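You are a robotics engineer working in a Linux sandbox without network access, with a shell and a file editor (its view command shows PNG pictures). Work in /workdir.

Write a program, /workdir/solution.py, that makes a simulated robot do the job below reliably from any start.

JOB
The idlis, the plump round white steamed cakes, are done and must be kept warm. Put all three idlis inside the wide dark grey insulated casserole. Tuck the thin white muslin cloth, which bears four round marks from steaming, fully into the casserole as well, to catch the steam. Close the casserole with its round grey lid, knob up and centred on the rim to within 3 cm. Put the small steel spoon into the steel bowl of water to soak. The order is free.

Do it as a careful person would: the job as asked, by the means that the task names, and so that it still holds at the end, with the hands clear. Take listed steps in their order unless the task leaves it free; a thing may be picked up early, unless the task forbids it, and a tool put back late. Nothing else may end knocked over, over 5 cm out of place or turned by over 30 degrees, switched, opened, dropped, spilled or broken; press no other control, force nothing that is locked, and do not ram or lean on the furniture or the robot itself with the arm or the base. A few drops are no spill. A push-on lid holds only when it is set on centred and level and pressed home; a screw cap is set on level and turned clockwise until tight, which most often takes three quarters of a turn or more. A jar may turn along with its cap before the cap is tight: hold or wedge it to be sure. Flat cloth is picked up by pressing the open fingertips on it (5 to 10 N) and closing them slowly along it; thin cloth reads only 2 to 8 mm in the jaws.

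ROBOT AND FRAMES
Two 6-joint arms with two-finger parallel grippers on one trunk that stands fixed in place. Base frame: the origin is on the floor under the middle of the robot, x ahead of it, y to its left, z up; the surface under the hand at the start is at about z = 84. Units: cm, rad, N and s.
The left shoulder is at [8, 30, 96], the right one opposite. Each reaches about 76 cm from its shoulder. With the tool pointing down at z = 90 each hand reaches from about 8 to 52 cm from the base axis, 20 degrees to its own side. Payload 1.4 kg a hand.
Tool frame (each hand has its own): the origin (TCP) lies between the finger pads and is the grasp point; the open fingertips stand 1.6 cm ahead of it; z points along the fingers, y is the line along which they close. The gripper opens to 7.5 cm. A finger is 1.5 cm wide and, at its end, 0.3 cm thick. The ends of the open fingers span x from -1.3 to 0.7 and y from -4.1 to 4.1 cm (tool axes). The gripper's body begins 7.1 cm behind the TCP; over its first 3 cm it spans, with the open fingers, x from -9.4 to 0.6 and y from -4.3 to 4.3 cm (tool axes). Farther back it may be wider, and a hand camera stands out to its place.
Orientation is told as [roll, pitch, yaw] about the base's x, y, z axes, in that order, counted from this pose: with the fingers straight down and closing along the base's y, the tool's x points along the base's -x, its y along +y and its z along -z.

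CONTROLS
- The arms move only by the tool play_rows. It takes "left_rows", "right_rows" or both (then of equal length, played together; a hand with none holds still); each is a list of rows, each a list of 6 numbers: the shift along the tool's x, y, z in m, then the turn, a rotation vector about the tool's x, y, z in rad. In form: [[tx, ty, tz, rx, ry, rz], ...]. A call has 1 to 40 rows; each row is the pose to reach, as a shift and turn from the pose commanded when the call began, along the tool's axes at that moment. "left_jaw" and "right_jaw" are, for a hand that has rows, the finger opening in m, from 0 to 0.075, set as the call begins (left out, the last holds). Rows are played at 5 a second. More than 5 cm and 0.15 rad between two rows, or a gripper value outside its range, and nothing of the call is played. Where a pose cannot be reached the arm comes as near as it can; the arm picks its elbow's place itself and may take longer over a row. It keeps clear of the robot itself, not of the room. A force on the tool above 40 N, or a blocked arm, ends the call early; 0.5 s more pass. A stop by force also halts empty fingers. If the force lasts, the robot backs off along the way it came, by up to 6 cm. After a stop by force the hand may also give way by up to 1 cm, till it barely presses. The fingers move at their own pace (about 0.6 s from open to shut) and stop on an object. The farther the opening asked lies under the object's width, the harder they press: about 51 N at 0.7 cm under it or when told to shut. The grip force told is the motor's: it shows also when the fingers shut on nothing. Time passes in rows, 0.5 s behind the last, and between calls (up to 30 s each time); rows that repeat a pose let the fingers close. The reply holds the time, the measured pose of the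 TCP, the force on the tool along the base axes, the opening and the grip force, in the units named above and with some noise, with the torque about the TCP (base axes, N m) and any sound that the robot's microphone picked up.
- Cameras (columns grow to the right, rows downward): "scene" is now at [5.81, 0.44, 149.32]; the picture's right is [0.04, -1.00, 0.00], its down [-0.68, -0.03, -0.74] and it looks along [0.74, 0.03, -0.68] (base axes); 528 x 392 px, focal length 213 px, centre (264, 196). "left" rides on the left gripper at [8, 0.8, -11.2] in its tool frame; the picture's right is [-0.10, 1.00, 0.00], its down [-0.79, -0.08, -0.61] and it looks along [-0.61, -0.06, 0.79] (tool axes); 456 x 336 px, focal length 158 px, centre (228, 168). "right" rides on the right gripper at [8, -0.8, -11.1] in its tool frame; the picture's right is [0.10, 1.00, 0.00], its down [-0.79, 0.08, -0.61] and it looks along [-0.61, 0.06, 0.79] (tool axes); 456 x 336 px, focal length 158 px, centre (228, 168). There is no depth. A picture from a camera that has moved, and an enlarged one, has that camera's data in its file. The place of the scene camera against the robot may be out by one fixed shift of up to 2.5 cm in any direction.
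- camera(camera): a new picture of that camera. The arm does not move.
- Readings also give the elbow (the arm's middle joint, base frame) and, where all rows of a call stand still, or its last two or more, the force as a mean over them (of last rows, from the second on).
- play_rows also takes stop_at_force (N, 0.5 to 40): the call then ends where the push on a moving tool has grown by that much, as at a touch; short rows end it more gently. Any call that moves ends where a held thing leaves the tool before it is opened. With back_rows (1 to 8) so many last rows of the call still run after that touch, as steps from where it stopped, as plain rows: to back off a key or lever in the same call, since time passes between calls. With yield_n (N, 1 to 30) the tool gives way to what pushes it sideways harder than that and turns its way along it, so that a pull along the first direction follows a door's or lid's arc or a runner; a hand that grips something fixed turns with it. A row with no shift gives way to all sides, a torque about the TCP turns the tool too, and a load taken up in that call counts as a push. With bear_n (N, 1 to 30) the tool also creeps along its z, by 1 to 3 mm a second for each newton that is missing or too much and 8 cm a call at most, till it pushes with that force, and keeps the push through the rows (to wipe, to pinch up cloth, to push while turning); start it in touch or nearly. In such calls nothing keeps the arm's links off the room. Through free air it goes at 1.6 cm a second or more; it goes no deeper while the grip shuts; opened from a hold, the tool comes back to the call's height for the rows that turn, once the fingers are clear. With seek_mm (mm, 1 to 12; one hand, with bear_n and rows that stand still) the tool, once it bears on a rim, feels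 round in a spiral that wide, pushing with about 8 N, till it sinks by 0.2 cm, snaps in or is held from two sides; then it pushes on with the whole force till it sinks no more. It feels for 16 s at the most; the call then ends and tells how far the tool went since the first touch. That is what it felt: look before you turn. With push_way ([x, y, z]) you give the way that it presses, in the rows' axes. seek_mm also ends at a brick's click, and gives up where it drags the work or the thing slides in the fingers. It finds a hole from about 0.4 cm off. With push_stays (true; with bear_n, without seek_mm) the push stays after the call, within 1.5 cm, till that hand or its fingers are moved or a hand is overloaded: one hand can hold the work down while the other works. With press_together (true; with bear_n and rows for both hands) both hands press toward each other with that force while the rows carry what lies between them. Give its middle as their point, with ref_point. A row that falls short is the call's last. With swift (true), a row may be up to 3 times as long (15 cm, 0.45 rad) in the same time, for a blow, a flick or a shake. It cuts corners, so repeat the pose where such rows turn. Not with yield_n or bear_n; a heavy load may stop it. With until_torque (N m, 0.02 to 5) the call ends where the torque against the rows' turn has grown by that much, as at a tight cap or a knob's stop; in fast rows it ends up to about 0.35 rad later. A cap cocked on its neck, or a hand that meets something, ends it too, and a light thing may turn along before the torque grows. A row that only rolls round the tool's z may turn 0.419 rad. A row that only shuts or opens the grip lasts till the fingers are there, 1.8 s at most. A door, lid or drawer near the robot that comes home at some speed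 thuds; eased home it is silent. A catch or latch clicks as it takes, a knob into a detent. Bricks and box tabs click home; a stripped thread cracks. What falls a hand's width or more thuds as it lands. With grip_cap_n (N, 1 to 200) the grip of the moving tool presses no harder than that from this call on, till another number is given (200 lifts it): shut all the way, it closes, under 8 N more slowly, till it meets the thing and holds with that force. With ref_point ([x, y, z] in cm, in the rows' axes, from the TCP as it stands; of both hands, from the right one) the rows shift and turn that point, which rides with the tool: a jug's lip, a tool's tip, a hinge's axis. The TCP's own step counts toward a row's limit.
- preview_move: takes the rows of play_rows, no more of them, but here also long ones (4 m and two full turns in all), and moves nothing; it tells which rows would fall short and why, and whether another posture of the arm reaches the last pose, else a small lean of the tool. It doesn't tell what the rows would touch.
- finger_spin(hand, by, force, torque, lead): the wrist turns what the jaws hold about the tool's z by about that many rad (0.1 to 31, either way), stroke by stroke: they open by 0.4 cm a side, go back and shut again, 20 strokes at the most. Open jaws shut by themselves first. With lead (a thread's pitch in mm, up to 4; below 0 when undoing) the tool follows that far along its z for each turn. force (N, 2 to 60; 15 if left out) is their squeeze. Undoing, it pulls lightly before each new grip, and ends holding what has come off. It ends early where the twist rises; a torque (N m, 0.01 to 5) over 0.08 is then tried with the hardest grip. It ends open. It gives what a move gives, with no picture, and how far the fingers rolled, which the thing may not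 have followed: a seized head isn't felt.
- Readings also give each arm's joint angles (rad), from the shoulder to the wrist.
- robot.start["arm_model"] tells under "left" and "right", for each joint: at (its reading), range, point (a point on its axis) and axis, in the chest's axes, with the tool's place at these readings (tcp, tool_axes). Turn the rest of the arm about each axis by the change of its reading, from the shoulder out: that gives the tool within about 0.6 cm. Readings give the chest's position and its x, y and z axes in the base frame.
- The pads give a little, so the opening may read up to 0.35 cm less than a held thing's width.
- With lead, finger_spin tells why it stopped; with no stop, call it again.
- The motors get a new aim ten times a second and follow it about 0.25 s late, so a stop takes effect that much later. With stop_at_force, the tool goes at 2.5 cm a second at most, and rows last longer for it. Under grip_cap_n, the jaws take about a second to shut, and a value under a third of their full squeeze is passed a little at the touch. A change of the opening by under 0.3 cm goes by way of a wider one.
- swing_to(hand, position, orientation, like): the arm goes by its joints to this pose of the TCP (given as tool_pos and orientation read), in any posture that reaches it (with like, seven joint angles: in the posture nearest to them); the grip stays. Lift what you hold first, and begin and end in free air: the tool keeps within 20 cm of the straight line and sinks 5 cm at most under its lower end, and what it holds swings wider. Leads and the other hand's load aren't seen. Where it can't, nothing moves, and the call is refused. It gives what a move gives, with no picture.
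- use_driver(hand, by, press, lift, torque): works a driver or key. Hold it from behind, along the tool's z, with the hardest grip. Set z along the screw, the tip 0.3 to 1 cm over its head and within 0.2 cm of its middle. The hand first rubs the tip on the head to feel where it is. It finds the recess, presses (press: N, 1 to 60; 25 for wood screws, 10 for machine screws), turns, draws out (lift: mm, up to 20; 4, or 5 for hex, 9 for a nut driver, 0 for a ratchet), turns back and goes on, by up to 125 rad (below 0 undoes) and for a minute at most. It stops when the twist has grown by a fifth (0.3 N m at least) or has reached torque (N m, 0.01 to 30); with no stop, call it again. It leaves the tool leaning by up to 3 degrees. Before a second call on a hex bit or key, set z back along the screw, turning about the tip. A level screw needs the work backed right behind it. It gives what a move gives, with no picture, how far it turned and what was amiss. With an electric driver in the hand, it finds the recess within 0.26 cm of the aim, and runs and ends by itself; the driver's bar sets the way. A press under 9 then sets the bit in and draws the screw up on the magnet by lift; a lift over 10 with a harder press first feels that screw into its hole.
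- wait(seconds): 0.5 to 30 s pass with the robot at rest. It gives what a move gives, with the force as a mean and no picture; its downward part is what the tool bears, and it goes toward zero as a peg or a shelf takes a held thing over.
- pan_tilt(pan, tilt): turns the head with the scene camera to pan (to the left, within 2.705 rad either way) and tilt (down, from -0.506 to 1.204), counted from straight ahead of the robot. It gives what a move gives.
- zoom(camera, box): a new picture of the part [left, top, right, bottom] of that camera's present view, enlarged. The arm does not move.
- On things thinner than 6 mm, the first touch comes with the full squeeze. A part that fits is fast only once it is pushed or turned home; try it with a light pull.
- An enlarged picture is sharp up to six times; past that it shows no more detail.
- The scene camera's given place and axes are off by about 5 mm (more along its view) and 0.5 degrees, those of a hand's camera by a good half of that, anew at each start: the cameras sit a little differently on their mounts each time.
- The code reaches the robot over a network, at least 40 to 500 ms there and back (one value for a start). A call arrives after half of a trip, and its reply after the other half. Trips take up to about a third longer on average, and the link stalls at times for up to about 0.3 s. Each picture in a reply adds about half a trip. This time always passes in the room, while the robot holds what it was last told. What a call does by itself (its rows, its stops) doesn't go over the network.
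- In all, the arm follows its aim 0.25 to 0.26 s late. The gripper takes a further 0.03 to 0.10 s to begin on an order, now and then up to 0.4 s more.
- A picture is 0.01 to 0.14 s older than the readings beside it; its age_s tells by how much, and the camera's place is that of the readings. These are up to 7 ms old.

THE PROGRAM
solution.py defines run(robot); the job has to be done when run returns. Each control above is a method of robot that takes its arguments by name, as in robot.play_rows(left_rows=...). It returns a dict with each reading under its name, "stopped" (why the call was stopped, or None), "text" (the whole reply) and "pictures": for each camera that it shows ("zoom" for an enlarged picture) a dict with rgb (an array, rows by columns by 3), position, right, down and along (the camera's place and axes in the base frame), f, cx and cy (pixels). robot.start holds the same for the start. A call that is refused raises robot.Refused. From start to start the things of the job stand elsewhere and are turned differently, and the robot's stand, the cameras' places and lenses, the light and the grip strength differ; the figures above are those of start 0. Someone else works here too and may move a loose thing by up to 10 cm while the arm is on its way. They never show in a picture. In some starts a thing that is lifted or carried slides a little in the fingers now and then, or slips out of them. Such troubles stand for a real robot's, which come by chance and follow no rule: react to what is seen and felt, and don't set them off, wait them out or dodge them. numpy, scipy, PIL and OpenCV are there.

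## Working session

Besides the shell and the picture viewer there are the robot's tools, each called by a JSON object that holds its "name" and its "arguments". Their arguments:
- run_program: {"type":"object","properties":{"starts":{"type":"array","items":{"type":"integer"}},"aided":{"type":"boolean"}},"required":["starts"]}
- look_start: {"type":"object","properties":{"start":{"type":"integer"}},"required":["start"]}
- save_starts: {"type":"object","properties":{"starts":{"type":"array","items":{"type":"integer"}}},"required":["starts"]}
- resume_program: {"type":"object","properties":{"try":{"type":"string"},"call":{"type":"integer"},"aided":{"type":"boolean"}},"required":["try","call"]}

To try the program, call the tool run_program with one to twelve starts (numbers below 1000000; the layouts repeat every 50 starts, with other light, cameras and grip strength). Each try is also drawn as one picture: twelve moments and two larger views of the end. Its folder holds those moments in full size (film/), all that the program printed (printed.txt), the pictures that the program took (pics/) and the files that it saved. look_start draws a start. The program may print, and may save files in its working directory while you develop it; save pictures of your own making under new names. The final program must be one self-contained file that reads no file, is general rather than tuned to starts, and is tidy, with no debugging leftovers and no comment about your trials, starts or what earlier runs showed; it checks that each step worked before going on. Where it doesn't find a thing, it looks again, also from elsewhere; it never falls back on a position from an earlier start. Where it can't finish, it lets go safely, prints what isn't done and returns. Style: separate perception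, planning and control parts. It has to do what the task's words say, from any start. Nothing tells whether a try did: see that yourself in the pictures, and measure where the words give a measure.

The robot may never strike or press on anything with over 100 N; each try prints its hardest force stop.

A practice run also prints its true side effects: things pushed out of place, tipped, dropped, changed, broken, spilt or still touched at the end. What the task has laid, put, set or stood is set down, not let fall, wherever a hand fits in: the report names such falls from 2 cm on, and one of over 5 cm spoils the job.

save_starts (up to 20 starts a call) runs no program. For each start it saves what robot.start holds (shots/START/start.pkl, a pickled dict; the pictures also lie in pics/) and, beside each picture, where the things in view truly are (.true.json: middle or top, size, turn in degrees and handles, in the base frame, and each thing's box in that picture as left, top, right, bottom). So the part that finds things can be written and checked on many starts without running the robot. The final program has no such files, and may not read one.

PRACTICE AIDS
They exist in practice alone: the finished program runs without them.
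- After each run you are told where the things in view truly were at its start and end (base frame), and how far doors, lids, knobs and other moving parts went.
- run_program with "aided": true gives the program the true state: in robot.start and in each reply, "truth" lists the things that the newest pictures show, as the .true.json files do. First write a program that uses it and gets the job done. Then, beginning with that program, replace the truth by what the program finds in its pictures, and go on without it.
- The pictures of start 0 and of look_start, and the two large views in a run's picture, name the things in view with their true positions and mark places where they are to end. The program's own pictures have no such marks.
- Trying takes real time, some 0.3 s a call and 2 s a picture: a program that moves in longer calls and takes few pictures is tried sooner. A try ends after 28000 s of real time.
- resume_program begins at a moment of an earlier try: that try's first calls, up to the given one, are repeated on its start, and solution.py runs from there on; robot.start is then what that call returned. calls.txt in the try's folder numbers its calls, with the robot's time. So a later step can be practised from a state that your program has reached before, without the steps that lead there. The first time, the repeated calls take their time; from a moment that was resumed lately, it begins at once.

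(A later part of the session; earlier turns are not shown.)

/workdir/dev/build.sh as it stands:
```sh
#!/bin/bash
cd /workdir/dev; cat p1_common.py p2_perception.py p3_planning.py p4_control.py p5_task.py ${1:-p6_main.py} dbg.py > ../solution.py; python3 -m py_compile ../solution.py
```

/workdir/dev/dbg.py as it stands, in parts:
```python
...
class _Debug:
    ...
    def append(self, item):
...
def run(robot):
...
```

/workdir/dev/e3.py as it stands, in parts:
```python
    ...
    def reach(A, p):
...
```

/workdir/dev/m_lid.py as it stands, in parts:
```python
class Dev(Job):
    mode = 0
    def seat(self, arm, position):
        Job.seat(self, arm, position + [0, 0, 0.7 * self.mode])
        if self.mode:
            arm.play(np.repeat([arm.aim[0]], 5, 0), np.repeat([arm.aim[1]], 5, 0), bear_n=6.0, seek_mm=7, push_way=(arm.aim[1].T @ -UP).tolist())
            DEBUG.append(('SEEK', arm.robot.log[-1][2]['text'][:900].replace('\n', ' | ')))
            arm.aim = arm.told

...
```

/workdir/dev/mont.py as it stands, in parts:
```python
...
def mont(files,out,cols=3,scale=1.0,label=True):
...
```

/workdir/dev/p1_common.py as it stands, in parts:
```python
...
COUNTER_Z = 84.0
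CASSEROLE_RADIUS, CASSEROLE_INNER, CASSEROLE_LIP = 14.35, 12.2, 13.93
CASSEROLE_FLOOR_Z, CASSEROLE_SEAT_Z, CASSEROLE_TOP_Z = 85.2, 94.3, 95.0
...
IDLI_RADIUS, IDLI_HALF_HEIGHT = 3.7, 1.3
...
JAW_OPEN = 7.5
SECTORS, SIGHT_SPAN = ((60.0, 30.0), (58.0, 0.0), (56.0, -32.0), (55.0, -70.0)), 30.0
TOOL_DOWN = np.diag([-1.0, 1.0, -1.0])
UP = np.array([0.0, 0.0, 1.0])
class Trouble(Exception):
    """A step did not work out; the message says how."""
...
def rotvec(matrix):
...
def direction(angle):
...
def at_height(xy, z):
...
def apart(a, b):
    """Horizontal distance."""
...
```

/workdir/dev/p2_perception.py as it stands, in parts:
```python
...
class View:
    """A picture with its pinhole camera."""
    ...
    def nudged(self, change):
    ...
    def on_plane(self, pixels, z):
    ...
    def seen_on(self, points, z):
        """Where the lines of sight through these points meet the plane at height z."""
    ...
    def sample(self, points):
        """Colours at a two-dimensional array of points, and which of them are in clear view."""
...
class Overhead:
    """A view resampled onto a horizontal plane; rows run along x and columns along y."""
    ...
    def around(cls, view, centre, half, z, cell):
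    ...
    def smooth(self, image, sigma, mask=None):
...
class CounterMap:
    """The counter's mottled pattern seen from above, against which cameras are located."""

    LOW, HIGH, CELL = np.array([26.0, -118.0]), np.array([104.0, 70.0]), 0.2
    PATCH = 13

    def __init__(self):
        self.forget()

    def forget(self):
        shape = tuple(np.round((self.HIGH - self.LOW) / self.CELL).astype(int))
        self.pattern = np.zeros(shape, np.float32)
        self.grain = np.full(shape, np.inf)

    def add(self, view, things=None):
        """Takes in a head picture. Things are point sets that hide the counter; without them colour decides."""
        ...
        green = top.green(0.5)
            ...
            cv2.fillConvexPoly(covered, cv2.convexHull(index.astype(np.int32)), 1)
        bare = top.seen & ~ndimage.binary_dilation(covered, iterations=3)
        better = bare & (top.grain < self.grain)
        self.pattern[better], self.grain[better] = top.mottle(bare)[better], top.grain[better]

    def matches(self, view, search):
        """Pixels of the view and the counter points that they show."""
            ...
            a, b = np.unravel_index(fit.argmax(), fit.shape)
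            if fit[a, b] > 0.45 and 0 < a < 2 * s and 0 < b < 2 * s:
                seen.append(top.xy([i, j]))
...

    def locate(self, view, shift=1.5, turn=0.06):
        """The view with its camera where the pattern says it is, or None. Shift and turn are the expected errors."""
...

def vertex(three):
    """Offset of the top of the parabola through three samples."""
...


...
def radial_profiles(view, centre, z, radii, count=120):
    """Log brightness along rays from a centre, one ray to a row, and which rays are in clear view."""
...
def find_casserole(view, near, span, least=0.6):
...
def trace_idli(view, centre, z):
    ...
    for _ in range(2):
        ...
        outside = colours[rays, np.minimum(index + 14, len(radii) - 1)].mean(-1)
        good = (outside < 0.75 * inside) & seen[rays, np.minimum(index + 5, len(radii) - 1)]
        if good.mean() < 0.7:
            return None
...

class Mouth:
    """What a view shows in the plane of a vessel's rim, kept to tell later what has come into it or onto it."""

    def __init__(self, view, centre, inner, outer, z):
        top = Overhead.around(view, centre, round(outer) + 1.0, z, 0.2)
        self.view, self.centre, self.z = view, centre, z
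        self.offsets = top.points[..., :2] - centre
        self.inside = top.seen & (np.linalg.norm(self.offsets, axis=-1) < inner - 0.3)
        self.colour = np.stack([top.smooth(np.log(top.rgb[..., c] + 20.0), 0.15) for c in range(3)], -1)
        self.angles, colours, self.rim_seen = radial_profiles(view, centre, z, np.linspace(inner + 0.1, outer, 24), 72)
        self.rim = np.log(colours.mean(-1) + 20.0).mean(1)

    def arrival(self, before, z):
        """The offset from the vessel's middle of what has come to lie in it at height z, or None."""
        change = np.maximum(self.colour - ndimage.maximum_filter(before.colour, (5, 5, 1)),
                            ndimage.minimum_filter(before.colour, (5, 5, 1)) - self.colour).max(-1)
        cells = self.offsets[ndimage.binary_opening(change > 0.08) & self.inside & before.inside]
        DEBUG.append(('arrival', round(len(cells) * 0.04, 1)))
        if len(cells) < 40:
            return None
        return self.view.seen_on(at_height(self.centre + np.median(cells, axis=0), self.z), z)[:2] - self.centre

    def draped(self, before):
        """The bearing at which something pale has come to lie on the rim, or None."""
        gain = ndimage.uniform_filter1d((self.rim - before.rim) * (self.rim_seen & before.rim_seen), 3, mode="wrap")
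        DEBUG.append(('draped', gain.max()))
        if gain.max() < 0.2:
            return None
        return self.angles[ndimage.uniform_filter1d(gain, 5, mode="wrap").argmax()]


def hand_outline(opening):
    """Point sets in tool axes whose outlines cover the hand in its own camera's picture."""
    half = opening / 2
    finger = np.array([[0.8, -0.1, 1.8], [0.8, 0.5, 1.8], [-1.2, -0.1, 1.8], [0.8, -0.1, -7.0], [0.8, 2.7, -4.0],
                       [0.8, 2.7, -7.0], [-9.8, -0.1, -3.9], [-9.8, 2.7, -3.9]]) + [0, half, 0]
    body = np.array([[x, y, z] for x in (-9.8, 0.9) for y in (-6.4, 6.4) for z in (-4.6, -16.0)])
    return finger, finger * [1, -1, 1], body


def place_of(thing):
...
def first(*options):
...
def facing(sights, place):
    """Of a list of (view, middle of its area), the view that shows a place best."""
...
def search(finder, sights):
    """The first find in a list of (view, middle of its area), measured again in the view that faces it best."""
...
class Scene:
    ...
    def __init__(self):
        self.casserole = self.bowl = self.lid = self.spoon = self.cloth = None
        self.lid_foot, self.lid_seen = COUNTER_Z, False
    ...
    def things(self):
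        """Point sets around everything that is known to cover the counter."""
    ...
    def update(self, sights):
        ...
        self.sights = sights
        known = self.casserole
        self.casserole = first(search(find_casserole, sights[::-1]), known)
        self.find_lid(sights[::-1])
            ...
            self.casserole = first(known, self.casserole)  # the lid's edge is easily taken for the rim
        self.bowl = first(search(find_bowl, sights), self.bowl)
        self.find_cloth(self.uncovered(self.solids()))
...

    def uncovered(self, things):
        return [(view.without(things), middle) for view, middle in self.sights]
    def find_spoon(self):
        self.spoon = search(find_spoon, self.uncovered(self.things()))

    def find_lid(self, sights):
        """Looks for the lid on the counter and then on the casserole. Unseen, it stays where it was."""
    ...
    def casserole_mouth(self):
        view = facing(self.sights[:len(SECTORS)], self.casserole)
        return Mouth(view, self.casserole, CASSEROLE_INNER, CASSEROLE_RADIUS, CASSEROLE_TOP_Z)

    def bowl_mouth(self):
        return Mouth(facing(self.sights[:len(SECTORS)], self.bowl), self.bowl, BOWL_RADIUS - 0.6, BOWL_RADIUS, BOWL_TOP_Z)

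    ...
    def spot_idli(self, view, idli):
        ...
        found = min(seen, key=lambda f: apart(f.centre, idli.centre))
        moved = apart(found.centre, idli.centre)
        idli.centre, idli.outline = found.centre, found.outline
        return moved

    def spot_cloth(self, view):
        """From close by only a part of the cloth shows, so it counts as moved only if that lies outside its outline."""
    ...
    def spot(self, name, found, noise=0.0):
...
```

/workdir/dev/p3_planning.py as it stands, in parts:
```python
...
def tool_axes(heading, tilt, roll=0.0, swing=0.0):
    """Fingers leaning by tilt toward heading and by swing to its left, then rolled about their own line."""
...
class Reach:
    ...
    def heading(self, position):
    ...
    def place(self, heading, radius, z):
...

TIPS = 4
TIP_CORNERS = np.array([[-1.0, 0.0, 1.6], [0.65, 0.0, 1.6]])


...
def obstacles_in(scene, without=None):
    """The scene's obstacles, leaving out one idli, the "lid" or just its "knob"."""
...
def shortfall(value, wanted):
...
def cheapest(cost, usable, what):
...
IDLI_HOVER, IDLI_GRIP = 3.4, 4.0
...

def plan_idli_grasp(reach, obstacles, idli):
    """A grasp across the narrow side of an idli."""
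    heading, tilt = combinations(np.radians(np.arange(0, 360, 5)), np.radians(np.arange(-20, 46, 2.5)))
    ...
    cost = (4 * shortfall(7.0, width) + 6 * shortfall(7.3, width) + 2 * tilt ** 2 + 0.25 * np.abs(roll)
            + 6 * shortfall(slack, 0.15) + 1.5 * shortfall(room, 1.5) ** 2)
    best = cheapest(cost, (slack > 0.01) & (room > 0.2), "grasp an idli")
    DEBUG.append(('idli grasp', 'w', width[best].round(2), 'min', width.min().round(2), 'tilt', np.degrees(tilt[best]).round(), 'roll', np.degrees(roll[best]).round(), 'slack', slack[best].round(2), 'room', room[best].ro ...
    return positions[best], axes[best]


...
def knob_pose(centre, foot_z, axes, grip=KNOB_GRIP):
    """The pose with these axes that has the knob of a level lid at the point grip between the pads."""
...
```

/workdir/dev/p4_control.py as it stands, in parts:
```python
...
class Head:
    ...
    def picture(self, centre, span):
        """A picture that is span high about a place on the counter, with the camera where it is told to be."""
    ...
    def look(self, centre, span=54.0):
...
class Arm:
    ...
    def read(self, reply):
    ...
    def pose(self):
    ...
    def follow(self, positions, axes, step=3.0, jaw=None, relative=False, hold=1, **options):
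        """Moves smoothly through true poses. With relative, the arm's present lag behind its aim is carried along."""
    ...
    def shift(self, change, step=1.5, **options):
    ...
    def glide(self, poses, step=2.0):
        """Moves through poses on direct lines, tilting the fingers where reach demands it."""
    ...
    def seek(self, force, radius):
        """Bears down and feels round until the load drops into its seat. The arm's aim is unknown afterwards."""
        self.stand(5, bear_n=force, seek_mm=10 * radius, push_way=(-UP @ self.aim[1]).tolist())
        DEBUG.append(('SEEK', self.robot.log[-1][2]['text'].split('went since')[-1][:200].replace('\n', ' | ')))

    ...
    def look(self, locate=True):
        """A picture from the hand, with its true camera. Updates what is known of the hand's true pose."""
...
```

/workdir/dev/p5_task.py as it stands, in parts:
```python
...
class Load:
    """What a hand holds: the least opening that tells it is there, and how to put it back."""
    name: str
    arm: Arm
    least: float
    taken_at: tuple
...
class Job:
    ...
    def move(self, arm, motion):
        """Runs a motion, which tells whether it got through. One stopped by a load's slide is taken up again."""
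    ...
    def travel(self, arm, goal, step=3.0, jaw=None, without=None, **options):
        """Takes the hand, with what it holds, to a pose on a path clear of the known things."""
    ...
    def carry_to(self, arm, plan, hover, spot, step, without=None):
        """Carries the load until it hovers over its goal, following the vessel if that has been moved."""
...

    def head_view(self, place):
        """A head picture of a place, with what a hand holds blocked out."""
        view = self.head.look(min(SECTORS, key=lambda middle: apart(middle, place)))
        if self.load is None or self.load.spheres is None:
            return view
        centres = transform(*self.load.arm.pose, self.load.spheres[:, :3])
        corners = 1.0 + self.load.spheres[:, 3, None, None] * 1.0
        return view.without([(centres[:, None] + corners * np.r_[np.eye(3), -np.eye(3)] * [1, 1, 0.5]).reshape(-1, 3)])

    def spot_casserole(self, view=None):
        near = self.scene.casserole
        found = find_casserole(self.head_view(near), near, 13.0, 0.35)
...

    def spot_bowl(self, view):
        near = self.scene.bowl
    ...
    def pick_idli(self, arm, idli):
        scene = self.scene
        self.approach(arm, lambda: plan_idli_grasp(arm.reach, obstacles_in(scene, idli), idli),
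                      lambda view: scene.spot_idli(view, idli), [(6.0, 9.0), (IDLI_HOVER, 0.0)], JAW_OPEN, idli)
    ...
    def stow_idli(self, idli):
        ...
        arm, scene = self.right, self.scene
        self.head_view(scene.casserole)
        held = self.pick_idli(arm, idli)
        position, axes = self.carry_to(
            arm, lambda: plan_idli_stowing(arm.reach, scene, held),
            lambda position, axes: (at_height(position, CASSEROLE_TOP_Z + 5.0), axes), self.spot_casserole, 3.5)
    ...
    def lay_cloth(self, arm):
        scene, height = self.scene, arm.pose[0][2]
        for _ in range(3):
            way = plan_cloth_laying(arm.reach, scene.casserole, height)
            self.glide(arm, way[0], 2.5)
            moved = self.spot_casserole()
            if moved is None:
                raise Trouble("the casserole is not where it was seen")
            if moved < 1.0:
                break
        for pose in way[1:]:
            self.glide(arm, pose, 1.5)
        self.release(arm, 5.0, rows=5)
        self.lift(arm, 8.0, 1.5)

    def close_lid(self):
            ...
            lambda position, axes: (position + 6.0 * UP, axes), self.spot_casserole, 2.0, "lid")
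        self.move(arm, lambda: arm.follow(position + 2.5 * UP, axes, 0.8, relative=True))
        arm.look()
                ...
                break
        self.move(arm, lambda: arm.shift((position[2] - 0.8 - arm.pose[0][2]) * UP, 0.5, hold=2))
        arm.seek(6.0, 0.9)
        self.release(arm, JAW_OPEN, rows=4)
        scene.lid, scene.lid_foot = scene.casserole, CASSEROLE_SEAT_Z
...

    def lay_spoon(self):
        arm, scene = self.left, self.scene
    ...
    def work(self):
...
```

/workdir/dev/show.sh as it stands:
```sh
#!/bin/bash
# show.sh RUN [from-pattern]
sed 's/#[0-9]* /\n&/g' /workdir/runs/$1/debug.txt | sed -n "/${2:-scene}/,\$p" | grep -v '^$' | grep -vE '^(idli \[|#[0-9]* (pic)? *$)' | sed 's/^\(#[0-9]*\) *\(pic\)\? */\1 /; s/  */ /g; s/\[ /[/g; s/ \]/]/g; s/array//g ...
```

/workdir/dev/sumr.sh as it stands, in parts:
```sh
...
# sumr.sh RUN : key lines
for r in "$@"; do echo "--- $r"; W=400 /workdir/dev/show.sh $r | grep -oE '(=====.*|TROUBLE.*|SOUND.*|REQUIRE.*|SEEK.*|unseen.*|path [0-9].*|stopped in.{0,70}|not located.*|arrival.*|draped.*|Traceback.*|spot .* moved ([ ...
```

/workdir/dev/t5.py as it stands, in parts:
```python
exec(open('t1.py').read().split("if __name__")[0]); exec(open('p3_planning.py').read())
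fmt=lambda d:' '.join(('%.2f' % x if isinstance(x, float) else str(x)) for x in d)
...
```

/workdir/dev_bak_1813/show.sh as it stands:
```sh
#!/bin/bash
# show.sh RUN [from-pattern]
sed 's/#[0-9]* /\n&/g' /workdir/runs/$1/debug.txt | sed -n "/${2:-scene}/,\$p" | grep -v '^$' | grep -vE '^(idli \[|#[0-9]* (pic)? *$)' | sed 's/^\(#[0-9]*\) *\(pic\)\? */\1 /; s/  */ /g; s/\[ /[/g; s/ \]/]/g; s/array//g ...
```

View /workdir/pics/m.png

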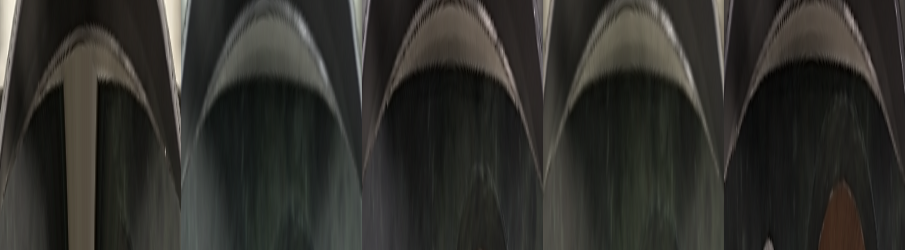

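```bash
cd /workdir/dev; W=170 ./show.sh 017_start4 | grep -vE '^(pale|knob 0|cas |bowl|#[0-9]* cas)' | sed -n '1,14p' | cut -c1-150;  W=170 ./show.sh 017_start4 | grep -B9 -A3 'left the tool' | cut -c1-150; W=100 ./show.sh 017_start1 | grep -B14 'draped 0.205' | grep -E '^#|TRUE' | head -4
```

```text
scene cas [51.59 -30.15] lid [53.07 -62.54] 84.00 True bowl [73.16 19.04] idli [[51.8, 0.2], [57.6, -10.9], [45.8, -10.9]] cloth [52.85 -88.77]
===== stow_idli
#14 idli grasp w 7.55 min 7.55 tilt 0.00 roll 30.00 slack 0.18 room 0.80
#15 TRUE insulated casserole [51.1, -29.4, 89.5] [84.0, 0]
 play r 33 [45.65 -11.44 101.25] lag [-0.05 -0.05 0.35] F [-6.8 -3.6 -3.3] w 7.50 0.10 
#16 look r ((59), 125) at [46.35 -12.59 101.54] off [0.7 -1.15 0.29] lean [3.8 0.2 -1.3]
idli grasp w 7.86 min 7.83 tilt -2.00 roll 65.00 slack 0.24 room 1.50
#17 play r 19 [45.78 -11.45 89.89] lag [-0.03 0.11 0.54] F [-0.4 0.7 1.] w 7.50 0.10 
#18 look r ((118), 118) at [45.36 -10.84 89.21] off [0.28 -0.54 -0.39] lean [2.9 -0.4 -2.]
TROUBLE a thing is not where it was seen
#19 play r 3 [45.35 -10.85 89.2] lag [-0.04 0.1 0.53] F [-0.3 1.4 1.1] w 7.50 0.20 
#20 play r 22 [30.07 -45.68 101.89] lag [0.1 0.02 -0.11] F [4. -1.1 3.6] w 7.50 0.00 
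#21 play r 22 [0.26 -54.37 101.98] lag [-0.05 -0.01 -0.02] F [0.6 -2.2 1.4] w 7.50 0.10 
scene cas [51.61 -30.15] lid [53.08 -62.53] 84.00 True bowl [73.15 19.04] idli [[51.8, 0.2], [57.6, -10.9], [45.8, -10.9]] cloth [52.83 -88.78]
#104 look r ((101), 135) at [45.61 -10.98 100.45] off [0.41 -0.66 -0.18] lean [3.1 -0.4 -1.5]
idli grasp w 7.71 min 7.71 tilt 0.00 roll 35.00 slack 0.16 room 1.20
#105 play r 10 [45.85 -11.3 89.88] lag [0.03 0.1 0.58] F [-1.7 0.2 1.1] w 7.51 0.10 
#106 look r ((94), 105) at [44.52 -11.88 90.83] off [-0.92 -1.24 0.77] lean [3.4 0. -1.5]
miss 0.07 0.37
#107 play r 12 [44.56 -11.86 86.62] lag [0.07 0.12 1.37] F [4.9 3.3 6.2] w 7.51 0.10 
#108 play r 3 [44.55 -11.85 86.59] lag [0.06 0.13 2.13] F [3.5 1.4 8.7] w 7.51 0.00 
#109 play r 2 [44.3 -11.75 86.48] lag [-0.19 0.23 2.02] F [-2.3 -0.4 6.2] w 6.06 2.70 idli put [45.3 -28.5] slope 1.00 [-0. -31. -0.] slack 0.42 room 
#110 TRUE idli [45.6, -29.5, 86.7] 88.2
 play r 25 [44.5 -27.83 100.1] lag [-0.13 0.25 0.1] F [-5.3 0.3 -2.3] w 1.08 0.00 stopped in row 25 (right hand): the held thing left the tool; the co
#111 play r 2 [44.5 -27.85 100.12] lag [0. -0.02 0.02] F [-4. 0.4 -1.2] w 0.02 11.90 TROUBLE the idli is not in the fingers
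#112 play r 3 [44.51 -27.87 100.12] lag [0.01 -0.04 0.02] F [-2.3 -0.2 -1.] w 3.51 0.10 
#113 play r 20 [0.3 -54.38 102.] lag [-0.01 -0.03 -0.] F [0.6 -1.3 0.6] w 3.51 0.10 
#99 TRUE muslin cloth [54.1, -26.5, 95.8] 104.6
#100 TRUE idli [47.7, -27.2, 86.6] 87.9
TRUE muslin cloth [55.5, -29.5, 87.8] 94.8
#101 TRUE muslin cloth [55.4, -30.1, 86.6] 89.4
```

```bash
cd /workdir/dev; python3 - <<'E'
import pickle,cv2,numpy as np
from mont import mont
def g(run,i):
    log=pickle.load(open(f'/workdir/runs/{run}/log.pkl','rb'))
    while not log[i][2].get('pictures'): i+=1
    p=list(log[i][2]['pictures'].values())[0]
    im=np.ascontiguousarray(np.array(p['rgb'],np.uint8)[...,::-1]); cv2.putText(im,run[-1]+':'+str(i),(3,14),0,0.5,(0,255,255),1); return im
mont([g('017_start4',16),g('017_start4',18),g('017_start4',106),g('017_start4',8),g('017_start1',108),g('017_start4',119)],'/workdir/pics/m.png',3,0.9)
E
```

```text
(no output)
```

View /workdir/pics/m.png

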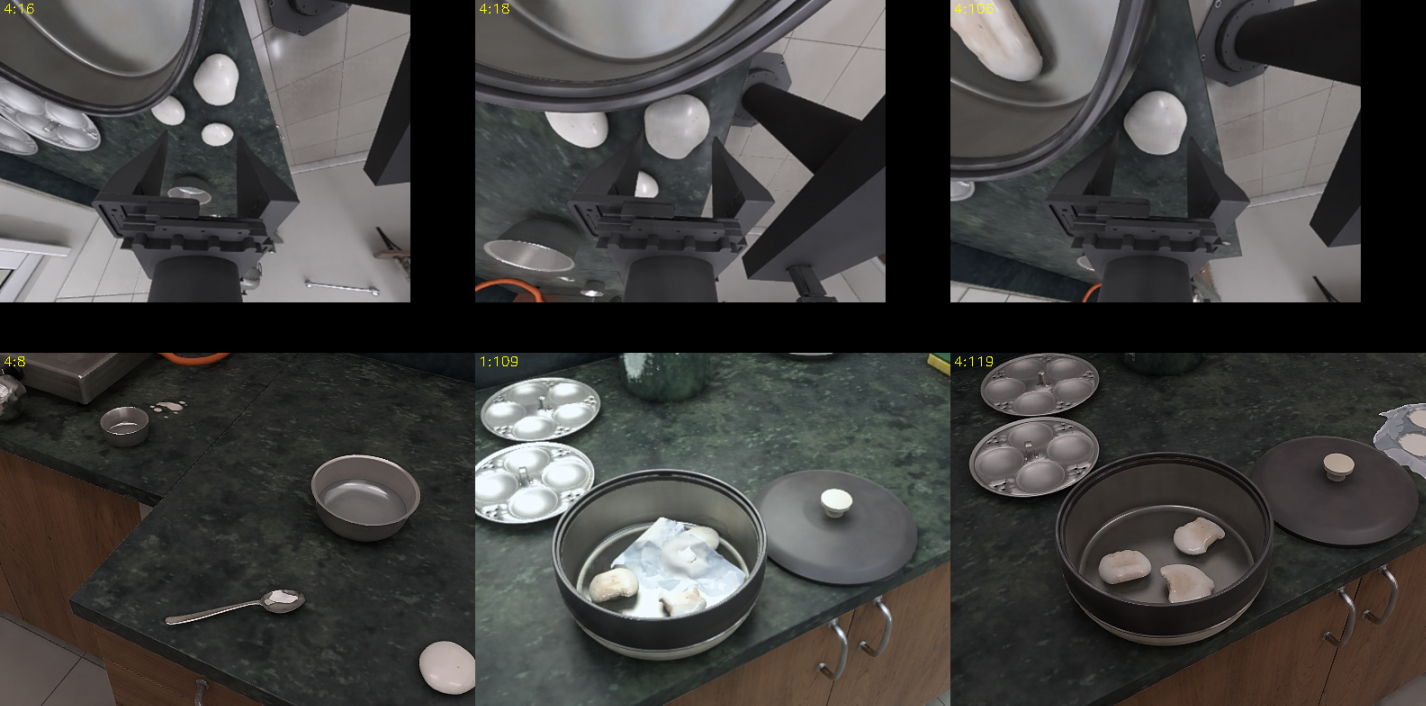

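```bash
cd /workdir/dev; cat > replay.py <<'E'
"""replay(run, stop): runs the present code against a logged run until call `stop` has returned."""
import pickle, sys, time
class Stop(Exception): pass
class Fake:
    class Refused(Exception): pass
    def __init__(s, run, stop):
        s.all = pickle.load(open(f'/workdir/runs/{run}/log.pkl','rb')); s.start = s.all[0][2]; s.i = 0; s.stop = stop; s.log=[s.all[0]]
    def __getattr__(s, name):
        def g(**kw):
            s.i += 1
            if s.i > s.stop: raise Stop('end')
            n, k, o = s.all[s.i]
            if n != name: raise Stop(f'diverged at {s.i}: {name} vs {n}')
            o.setdefault('text',''); s.log.append(s.all[s.i]); return o
        return g
DEBUG=[]
for f in ('p1_common','p2_perception','p3_planning','p4_control','p5_task'): exec(open('/workdir/dev/'+f+'.py').read())
np.set_printoptions(suppress=True,precision=2,linewidth=200)
def replay(run, stop):
    r = Fake(run, stop); job = Job(r)
    try: job.work()
    except Stop as e: print(e)
    return job, r
E
cat > t9.py <<'E'
exec(open('replay.py').read())
log=pickle.load(open('../runs/017_start1/log.pkl','rb'))
print([(i,round(float(np.median(o['pictures']['zoom']['rgb'])))) for i,(n,kw,o) in enumerate(log) if n=='zoom' and kw['camera']=='scene' and -0.9<np.arctan2(*o['pictures']['zoom']['along'][1::-1])<-0.3])
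seen=[]
_loc=CounterMap.locate
def loc(self,view,*a):
    out=_loc(self,view,*a); seen.append((view,out)); return out
CounterMap.locate=loc
job,r=replay('017_start4',106)
view,out=seen[-1]
pickle.dump((job.counter.pattern,job.counter.grain,view.__dict__,out.__dict__),open('/tmp/case106.pkl','wb'))
ims=[]
for v in (view,out):
    px,true=job.counter.matches(v,1.6)
    miss=v.on_plane(px,84)[:,:2]-true
    top=Overhead(v,[30,-30],[70,15],84,0.1,0.45); im=(top.rgb*1.8*top.seen[...,None]).clip(0,255).astype(np.uint8).copy()
    for t,m in zip(true,miss):
        a=((t-[30,-30])/0.1)[::-1]; b=a+m[::-1]/0.1*3
        cv2.circle(im,tuple(a.astype(int)),1,(255,255,0),-1); cv2.line(im,tuple(a.astype(int)),tuple(b.astype(int)),(255,0,0),1)
    ims.append(im[...,::-1])
p=job.counter.pattern[20:220,440:665]; ims.append(cv2.cvtColor(cv2.resize((128+40*p).clip(0,255).astype(np.uint8),None,fx=2,fy=2),cv2.COLOR_GRAY2BGR))
cv2.imwrite('/workdir/pics/m.png',np.hstack(ims))
print(view.position,out.position,np.degrees(rotvec(out.axes@view.axes.T)))
E
python3 t9.py
```

```text
[(10, 72), (14, 72), (23, 67), (33, 74), (37, 74), (46, 69), (55, 78), (59, 78), (70, 71), (79, 80), (98, 76), (109, 85), (113, 84), (116, 75), (132, 84), (147, 80), (160, 91), (187, 91)]
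Trouble: a thing is not where it was seen.
Trouble: a thing is not where it was seen.
end
[ 42.1  -18.9  101.35] [ 40.88 -19.5  102.32] [0.07 0.52 0.04]
```

View /workdir/pics/m.png

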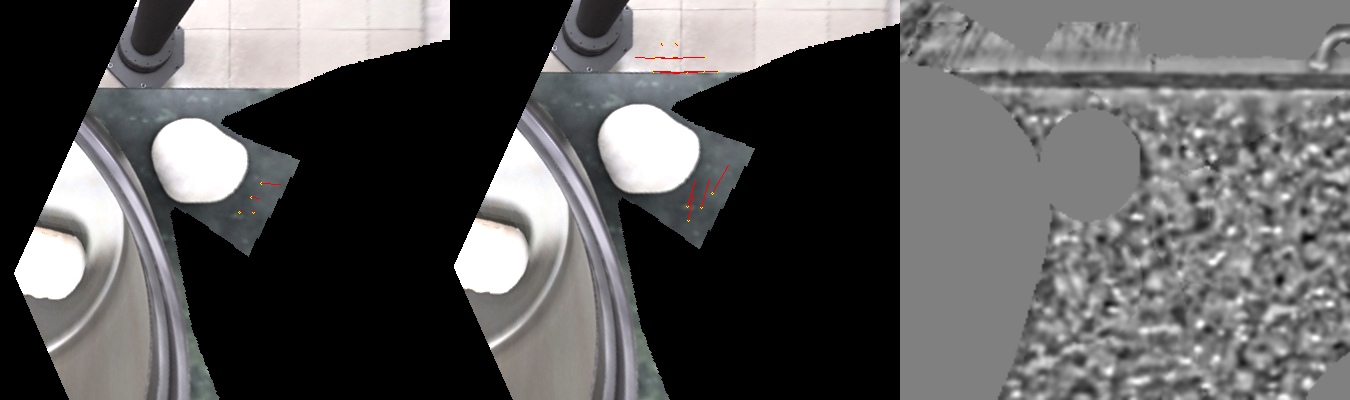

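```bash
cd /workdir/dev; cat > t10.py <<'E'
exec(open('replay.py').read())
pat,gr,a,b=pickle.load(open('/tmp/case106.pkl','rb'))
M=CounterMap(); M.pattern,M.grain=pat,gr
view=View.__new__(View); view.__dict__=a; out=View.__new__(View); out.__dict__=b
for v in (view,out):
  for s in (5,0.8):
    px,true=M.matches(v,s); miss=v.on_plane(px,84)[:,:2]-true
    print(s,len(true),'x hist',np.histogram(true[:,0],[26,40,45,50,60,70,110])[0],'y',np.percentile(true[:,1],[0,25,50,75,100]),'agree',(np.linalg.norm(miss,axis=1)<0.3).sum())
top=Overhead(view,M.LOW,M.HIGH,84,0.2,0.45)
cv2.imwrite('/workdir/pics/m.png',np.vstack([(top.rgb*1.8*top.seen[...,None]).clip(0,255).astype(np.uint8)[...,::-1],cv2.cvtColor((128+40*pat).clip(0,255).astype(np.uint8),cv2.COLOR_GRAY2BGR)]))
E
python3 t10.py
```

```text
5 154 x hist [ 19   5   2   2   5 121] y [-22.67 -11.42  -7.54  -4.75   0.86] agree 98
0.8 103 x hist [ 0  0  2  2  0 99] y [-12.99  -8.91  -6.16  -4.73   0.86] agree 98
5 159 x hist [ 18   8   1   3   4 125] y [-23.37 -11.75  -8.76  -6.     0.89] agree 93
0.8 105 x hist [ 7  0  0  0  0 98] y [-12.58  -8.8   -7.37  -4.67   0.89] agree 99
```

View /workdir/pics/m.png

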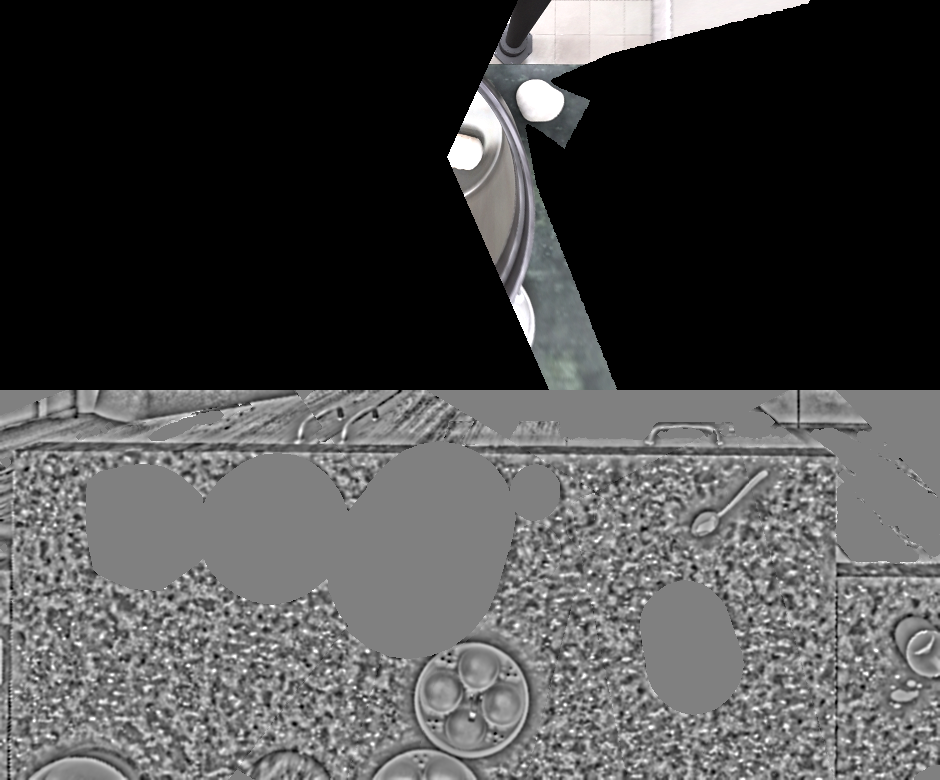

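```bash
cd /workdir/dev; python3 - <<'E'
p=open('p1_common.py').read()
p=p.replace("(56.0, -32.0)","(53.0, -30.0)")
open('p1_common.py','w').write(p)

p=open('p2_perception.py').read()
p=p.replace('''        bare = top.seen & ~ndimage.binary_dilation(covered, iterations=3)
''','''        bare = top.seen & ~ndimage.binary_dilation(covered, iterations=3)
        in_front = (top.seen & (green > typical - 0.035)).sum(1) < 0.3 * top.seen.sum(1)
        self.front = max(self.front, np.flatnonzero(np.r_[True, in_front[:self.FRONT_ROWS]])[-1] + 9)
        bare[:self.front] = False
''')
p=p.replace('''    PATCH = 13

    def __init__(self):
        self.forget()
''','''    PATCH, FRONT_ROWS = 13, 90

    def __init__(self):
        self.forget()
''')
p=p.replace('''        self.grain = np.full(shape, np.inf)
''','''        self.grain = np.full(shape, np.inf)
        self.front = 0
''')
p=p.replace('''            if fit[a, b] > 0.45 and 0 < a < 2 * s and 0 < b < 2 * s:''','''            if fit[a, b] > 0.45 and 0 < a < 2 * s and 0 < b < 2 * s and pointed(fit[a - 1:a + 2, b - 1:b + 2]):''')
p=p.replace('''def vertex(three):''','''def pointed(nine):
    """Whether the middle of three by three samples is a peak rather than a ridge."""
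    twist = (nine[0, 0] + nine[2, 2] - nine[0, 2] - nine[2, 0]) / 4
    least, most = np.linalg.eigvalsh([[nine[1, 1] * 2 - nine[0, 1] - nine[2, 1], -twist],
                                      [-twist, nine[1, 1] * 2 - nine[1, 0] - nine[1, 2]]])
    return least > 0.12 * most


def vertex(three):''')
old=p[p.index("class Mouth:"):p.index("def hand_outline(opening):")]
new='''class Mouth:
    """What a view shows in the plane of a vessel's rim, kept to tell later what has come into it or onto it."""

    def __init__(self, view, centre, inner, outer, z):
        top = Overhead.around(view, centre, round(outer) + 1.0, z, 0.2)
        self.view, self.centre, self.z = view, centre, z
        self.offsets = top.points[..., :2] - centre
        self.inside = top.seen & (np.linalg.norm(self.offsets, axis=-1) < inner - 0.3)
        self.colour = np.stack([top.smooth(np.log(top.rgb[..., c] + 20.0), 0.15) for c in range(3)], -1)
        self.angles, colours, self.rim_seen = radial_profiles(view, centre, z, np.linspace(inner + 0.1, outer, 24), 72)
        self.rim = np.log(colours.mean(-1) + 20.0).mean(1)
        self.light = np.log(view.rgb.mean(-1) + 20.0).mean()

    def arrival(self, before, z):
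        """The offset from the vessel's middle of what has come to lie in it at height z, or None."""
        drift = 1.2 * (self.light - before.light)
        change = np.maximum(self.colour - ndimage.maximum_filter(before.colour, (5, 5, 1)) - max(drift, 0),
                            ndimage.minimum_filter(before.colour, (5, 5, 1)) + min(drift, 0) - self.colour).max(-1)
        cells = self.offsets[ndimage.binary_opening(change > 0.07) & self.inside & before.inside]
        DEBUG.append(('arrival', round(len(cells) * 0.04, 1), 'drift', drift))
        if len(cells) < 40:
            return None
        return self.view.seen_on(at_height(self.centre + np.median(cells, axis=0), self.z), z)[:2] - self.centre

    def draped(self, before):
        """The bearing at which something pale has come to lie on the rim, or None."""
        gain = (self.rim - before.rim - self.light + before.light) * (self.rim_seen & before.rim_seen)
        gain = ndimage.uniform_filter1d(gain, 3, mode="wrap")
        DEBUG.append(('draped', float(gain.max())))
        if gain.max() < 0.25:
            return None
        return self.angles[ndimage.uniform_filter1d(gain, 5, mode="wrap").argmax()]


def foot_unchanged(view, earlier, centre):
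    """Whether the casserole's steel foot, which shows even when the rim is covered, is where it was earlier."""
    toward = earlier.position[:2] - centre
    rays = direction(np.arctan2(toward[1], toward[0]) + np.linspace(-1.0, 1.0, 60))
    points = at_height(centre + rays[:, None] * np.arange(12.0, 15.0, 0.06)[None, :, None], COUNTER_Z + 1.0)
    details, seen = [], True
    for colours, in_view in (view.sample(points), earlier.sample(points)):
        light = np.log(colours.mean(-1) + 20.0)
        details.append(ndimage.gaussian_filter1d(light, 2.5, axis=1, order=1, mode="nearest"))
        seen = seen & ndimage.binary_erosion(in_view, np.ones((1, 9)), border_value=1)
    a, b = (detail[seen] for detail in details)
    likeness = a @ b / (np.linalg.norm(a) * np.linalg.norm(b) + 1e-9)
    DEBUG.append(('foot', float(likeness)))
    return likeness > 0.55


'''
p=p.replace(old,new)
old=p[p.index("        known = self.casserole\n"):p.index("        self.bowl = first(search(find_bowl, sights), self.bowl)")]
new='''        known, found = self.casserole, search(find_casserole, sights[::-1])
        self.casserole = first(found, known)
        self.find_lid(sights[::-1])
        if self.lid_foot == CASSEROLE_SEAT_Z and known is not None and self.casserole_stands(self.head_sight(known), known):
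            self.casserole = known  # the lid's edge is easily taken for the rim
        elif found is not None:
            self.casserole_view = self.head_sight(found)
'''
p=p.replace(old,new)
p=p.replace('''    def uncovered(self, things):''','''    def head_sight(self, place):
        return facing(self.sights[:len(SECTORS)], place)

    def casserole_stands(self, view, place):
        return foot_unchanged(view, self.casserole_view, place)

    def uncovered(self, things):''')
p=p.replace('''        view = facing(self.sights[:len(SECTORS)], self.casserole)
        return Mouth(view, self.casserole,''','''        return Mouth(self.head_sight(self.casserole), self.casserole,''')
p=p.replace("Mouth(facing(self.sights[:len(SECTORS)], self.bowl), self.bowl","Mouth(self.head_sight(self.bowl), self.bowl")
p=p.replace("self.casserole = self.bowl = self.lid = self.spoon = self.cloth = None","self.casserole = self.casserole_view = self.bowl = self.lid = self.spoon = self.cloth = None")
p=p.replace('''        self.spoon = search(find_spoon, self.uncovered(self.things()))''','''        """Looks for the spoon on the left hand's side of the counter."""
        self.spoon = search(find_spoon, [sight for sight in self.uncovered(self.things()) if sight[1][1] > -15])''')
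p=p.replace('''        moved = apart(found.centre, idli.centre)
        idli.centre, idli.outline = found.centre, found.outline''','''        moved = apart(found.centre, idli.centre)
        earlier = idli.outline + (found.centre - idli.centre) * (moved > 1.5)
        hidden = apart(earlier[:, None], found.outline).min(1) > 1.3
        idli.centre, idli.outline = found.centre, np.r_[found.outline, earlier[hidden & (moved < 1.5)]]''')
p=p.replace("        earlier = idli.outline + (found.centre - idli.centre) * (moved > 1.5)\n        hidden = apart(earlier[:, None], found.outline).min(1) > 1.3\n        idli.centre, idli.outline = found.centre, np.r_[found.outline, earlier[hidden & (moved < 1.5)]]",
"        earlier = idli.outline + (found.centre - idli.centre) * (moved > 1.5)\n        hidden = apart(earlier[:, None], found.outline).min(1) > 1.3\n        idli.centre, idli.outline = found.centre, np.r_[found.outline, earlier[hidden]]")
p=p.replace('''        good = (outside < 0.75 * inside) & seen[rays, np.minimum(index + 5, len(radii) - 1)]
        if good.mean() < 0.7:''','''        good = (outside < 0.75 * inside) & seen[rays, np.minimum(index + 5, len(radii) - 1)]
        if good.mean() < max(0.7 * seen[:, radii.searchsorted(IDLI_RADIUS + 0.8)].mean(), 0.5):''')
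p=p.replace('''    def spot_cloth(self, view):''','''    def spot_casserole(self, view):
        """This one takes a head picture."""
        if self.casserole_stands(view, self.casserole):
            return 0.0
        moved = self.spot("casserole", find_casserole(view, self.casserole, 13.0, 0.4))
        if moved is not None:
            self.casserole_view = view
        return moved

    def spot_cloth(self, view):''')
open('p2_perception.py','w').write(p)

p=open('p3_planning.py').read()
p=p.replace('''def plan_idli_grasp(reach, obstacles, idli):
    """A grasp across the narrow side of an idli."""''','''def hidden_share(casserole, cameras, points):
    """For each camera place, the share of points on the counter that the casserole hides."""
    rim_level = np.minimum((CASSEROLE_TOP_Z - COUNTER_Z) / (cameras[:, 2] - COUNTER_Z), 1.0)
    steps = rim_level[:, None, None, None] * np.linspace(0, 1, 6)[:, None]
    lines = points[None, :, None] + steps * (cameras[:, None, None, :2] - points[None, :, None])
    return (apart(lines, casserole).min(-1) < CASSEROLE_RADIUS).mean(-1)


def plan_idli_grasp(reach, scene, idli):
    """A grasp across the narrow side of an idli, from which the hand's camera sees it and the counter around it."""
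    obstacles = obstacles_in(scene, idli)''')
p=p.replace('''            + 6 * shortfall(slack, 0.15) + 1.5 * shortfall(room, 1.5) ** 2)
    best = cheapest(cost, (slack > 0.01) & (room > 0.2), "grasp an idli")''','''            + 6 * shortfall(slack, 0.15) + 1.5 * shortfall(room, 1.5) ** 2)
    ring = direction(np.linspace(0, 2 * np.pi, 12, endpoint=False))
    for radius, weight in ((IDLI_RADIUS + 1.0, 3.0), (10.0, 2.0)):
        cost += weight * hidden_share(scene.casserole, positions + IDLI_HOVER * UP + axes @ CAMERA_PLACE, idli.centre + radius * ring)
    best = cheapest(cost, (slack > 0.01) & (room > 0.2), "grasp an idli")''')
p=p.replace("TIPS = 4\n","TIPS = 4\nCAMERA_PLACE = np.array([8.0, 0.0, -11.1])\n")
open('p3_planning.py','w').write(p)

p=open('p5_task.py').read()
p=p.replace("plan_idli_grasp(arm.reach, obstacles_in(scene, idli), idli)","plan_idli_grasp(arm.reach, scene, idli)")
old=p[p.index("    def head_view(self, place):"):p.index("    def spot_bowl(")]
new='''    def head_view(self, place):
        return self.head.look(min(SECTORS, key=lambda middle: apart(middle, place)))

    def spot_casserole(self, hand_view=None):
        scene = self.scene
        moved = scene.spot_casserole(self.head_view(scene.casserole))
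        if moved is None and hand_view is not None:
            return scene.spot("casserole", find_casserole(hand_view, scene.casserole, 13.0, 0.4), 0.7)
        return moved

'''
p=p.replace(old,new)
p=p.replace('''    arm: Arm
''','')
for n in ('idli','cloth','lid','spoon'): p=p.replace(f'Load("{n}", arm, ',f'Load("{n}", ')
old=p[p.index("        position, axes = self.carry_to(\n            arm, lambda: knob_pose("):p.index("        self.move(arm, lambda: arm.follow(position + 2.5 * UP")]
new='''        for _ in range(3):
            position, axes = knob_pose(scene.casserole, CASSEROLE_SEAT_Z, tool_axes(arm.reach.heading(scene.casserole), *wrist), grip)
            self.travel(arm, (position + 7.0 * UP, axes), 2.0, without="lid", margin=2.5)
            if scene.casserole_stands(self.head_view(scene.casserole), scene.casserole):
                break
            aside = arm.reach.heading(position) - 0.65
            self.glide(arm, (arm.reach.place(aside, arm.reach.radius(position), position[2] + 7.0), tool_axes(aside, *wrist)))
            if self.spot_casserole() is None:
                raise Trouble("the casserole is not where it was seen")
        else:
            raise Trouble("the casserole does not stay in its place")
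        arm.look()
'''
p=p.replace(old,new)
p=p.replace('''        self.move(arm, lambda: arm.shift((position[2] - 0.8 - arm.pose[0][2]) * UP, 0.5, hold=2))
        arm.seek(6.0, 0.9)
''','''        self.seat(arm, position)
''')
p=p.replace('''    def lay_spoon(self):''','''    def seat(self, arm, position):
        self.move(arm, lambda: arm.shift((position[2] - 0.8 - arm.pose[0][2]) * UP, 0.5, hold=2))
        arm.seek(6.0, 0.9)

    def lay_spoon(self):''')
p=p.replace("        self.head_view(scene.casserole)\n        held = self.pick_idli","        self.head_view(scene.casserole)\n        held = self.pick_idli")
open('p5_task.py','w').write(p)
p=open('p4_control.py').read()
p=p.replace("split('went since')[-1][:200]","split('went since the first touch')[-1][:24]")
open('p4_control.py','w').write(p)
E
cat > t11.py <<'E'
exec(open('replay.py').read())
for run,ids in (('017_start1',[10,14,23,33,46,70,79,98,109,132,147,160,187]),('017_start3',None),('017_start4',None),('015_start0',None)):
    log=pickle.load(open(f'../runs/{run}/log.pkl','rb'))
    ids=[i for i,(n,kw,o) in enumerate(log) if n=='zoom' and kw['camera']=='scene' and -0.9<np.arctan2(*o['pictures']['zoom']['along'][1::-1])<-0.3]
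    V=[View(log[i][2]['pictures']['zoom']) for i in ids]
    M=CounterMap(); M.add(V[0]); print(run,'front',26+M.front*0.2)
    c=find_casserole(V[0],[52,-27],20); m0=Mouth(V[0],c,12.2,14.35,95.)
    out=[]
    for i,v in zip(ids[1:],V[1:]):
        l=M.locate(v,1.5,0.012); v=l or v
        DEBUG.clear(); foot_unchanged(v,V[0],c); foot_unchanged(v.nudged(np.r_[0.5,0,0,0,0,0]),V[0],c); foot_unchanged(v.nudged(np.r_[0.5,0.9,0,0,0,0]),V[0],c); Mouth(v,c,12.2,14.35,95.).draped(m0)
        out.append('%d:%.2f/%.1f/%.1f d%.2f'%(i,*[d[1] for d in DEBUG]))
    print(' '.join(out[:22]))
E
python3 t11.py; ./build.sh
```

```text
017_start1 front 39.8
14:0.99/0.2/0.1 d0.05 23:0.98/0.2/0.1 d0.13 33:0.99/0.2/0.1 d0.11 37:0.98/0.2/0.1 d0.10 46:0.97/0.2/0.1 d0.58 55:0.99/0.2/0.1 d0.12 59:0.99/0.2/0.1 d0.11 70:0.98/0.2/0.1 d0.20 79:0.98/0.2/0.1 d0.12 98:0.98/0.2/0.1 d0.57 109:0.98/0.2/0.1 d0.26 113:0.99/0.2/0.1 d0.26 116:0.98/0.1/0.1 d0.23 132:0.98/0.2/0.1 d0.25 147:0.98/0.1/0.1 d0.61 160:0.98/0.2/0.1 d0.70 187:0.97/0.1/0.1 d0.70
017_start3 front 38.2
14:0.99/0.2/0.1 d0.02 27:0.97/0.1/0.1 d0.54 36:0.99/0.2/0.1 d0.04 40:0.99/0.2/0.1 d0.05 52:0.98/0.1/0.1 d-0.00 61:0.99/0.1/0.1 d0.06 65:0.98/0.1/0.1 d0.07 77:0.98/0.1/0.1 d0.51 86:0.99/0.2/0.1 d0.09 105:0.98/0.1/0.1 d0.67 116:0.99/0.2/0.1 d0.11 132:0.98/0.1/0.1 d0.55 135:0.97/0.1/0.1 d0.39 138:0.89/0.2/0.1 d0.14 141:0.77/0.3/0.2 d0.15 151:0.98/0.1/0.1 d0.12 166:0.98/0.1/0.1 d0.55 169:0.98/0.1/0.1 d0.36 172:0.90/0.2/0.1 d0.26 175:0.88/0.2/0.2 d0.08 185:0.98/0.1/0.1 d0.11 200:0.98/0.1/0.1 d0.55
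017_start4 front 39.6
14:0.98/0.1/0.0 d0.03 27:0.97/0.1/0.0 d0.04 31:0.97/0.1/0.0 d0.03 44:0.98/0.1/0.0 d0.04 48:0.98/0.1/0.0 d0.04 60:0.97/0.1/0.0 d0.26 70:0.98/0.1/0.0 d0.06 74:0.99/0.1/0.0 d0.05 89:0.99/0.1/0.0 d0.05 98:0.99/0.1/0.0 d0.06 102:0.98/0.1/0.0 d0.07 119:0.96/0.1/0.0 d0.31 138:0.97/0.1/0.0 d1.00 149:0.96/0.1/0.0 d0.29 165:0.97/0.1/0.0 d0.58 168:0.96/0.1/0.0 d0.50 171:0.96/0.1/0.0 d0.41 174:0.96/0.1/0.0 d0.44 184:0.97/0.1/0.0 d0.31 199:0.96/0.1/0.0 d0.60 202:0.96/0.1/0.0 d0.50 205:0.96/0.1/0.0 d0.43
015_start0 front 32.6
14:0.98/0.0/-0.0 d0.09 23:0.98/0.0/-0.0 d0.11 32:0.98/0.0/-0.0 d0.11 36:0.98/0.0/-0.0 d0.09 47:0.98/-0.0/-0.0 d0.01 57:0.99/-0.0/-0.0 d0.12 61:0.98/-0.0/-0.0 d0.11 72:0.97/0.0/-0.0 d0.13 81:0.99/-0.0/-0.0 d0.13 100:0.98/-0.1/-0.0 d0.67 111:0.99/-0.0/-0.0 d0.13 126:0.98/-0.0/-0.0 d0.95 129:0.98/-0.0/-0.0 d0.93 132:0.98/-0.0/-0.0 d0.92 135:0.98/-0.0/-0.0 d0.90 145:0.99/-0.1/-0.0 d0.13 160:0.99/-0.0/-0.0 d1.03 163:0.98/-0.1/-0.0 d0.88 166:0.99/-0.1/-0.0 d1.05 169:0.98/-0.1/-0.0 d0.86 178:0.99/-0.1/-0.0 d0.16 199:0.99/-0.0/-0.0 d0.16
```

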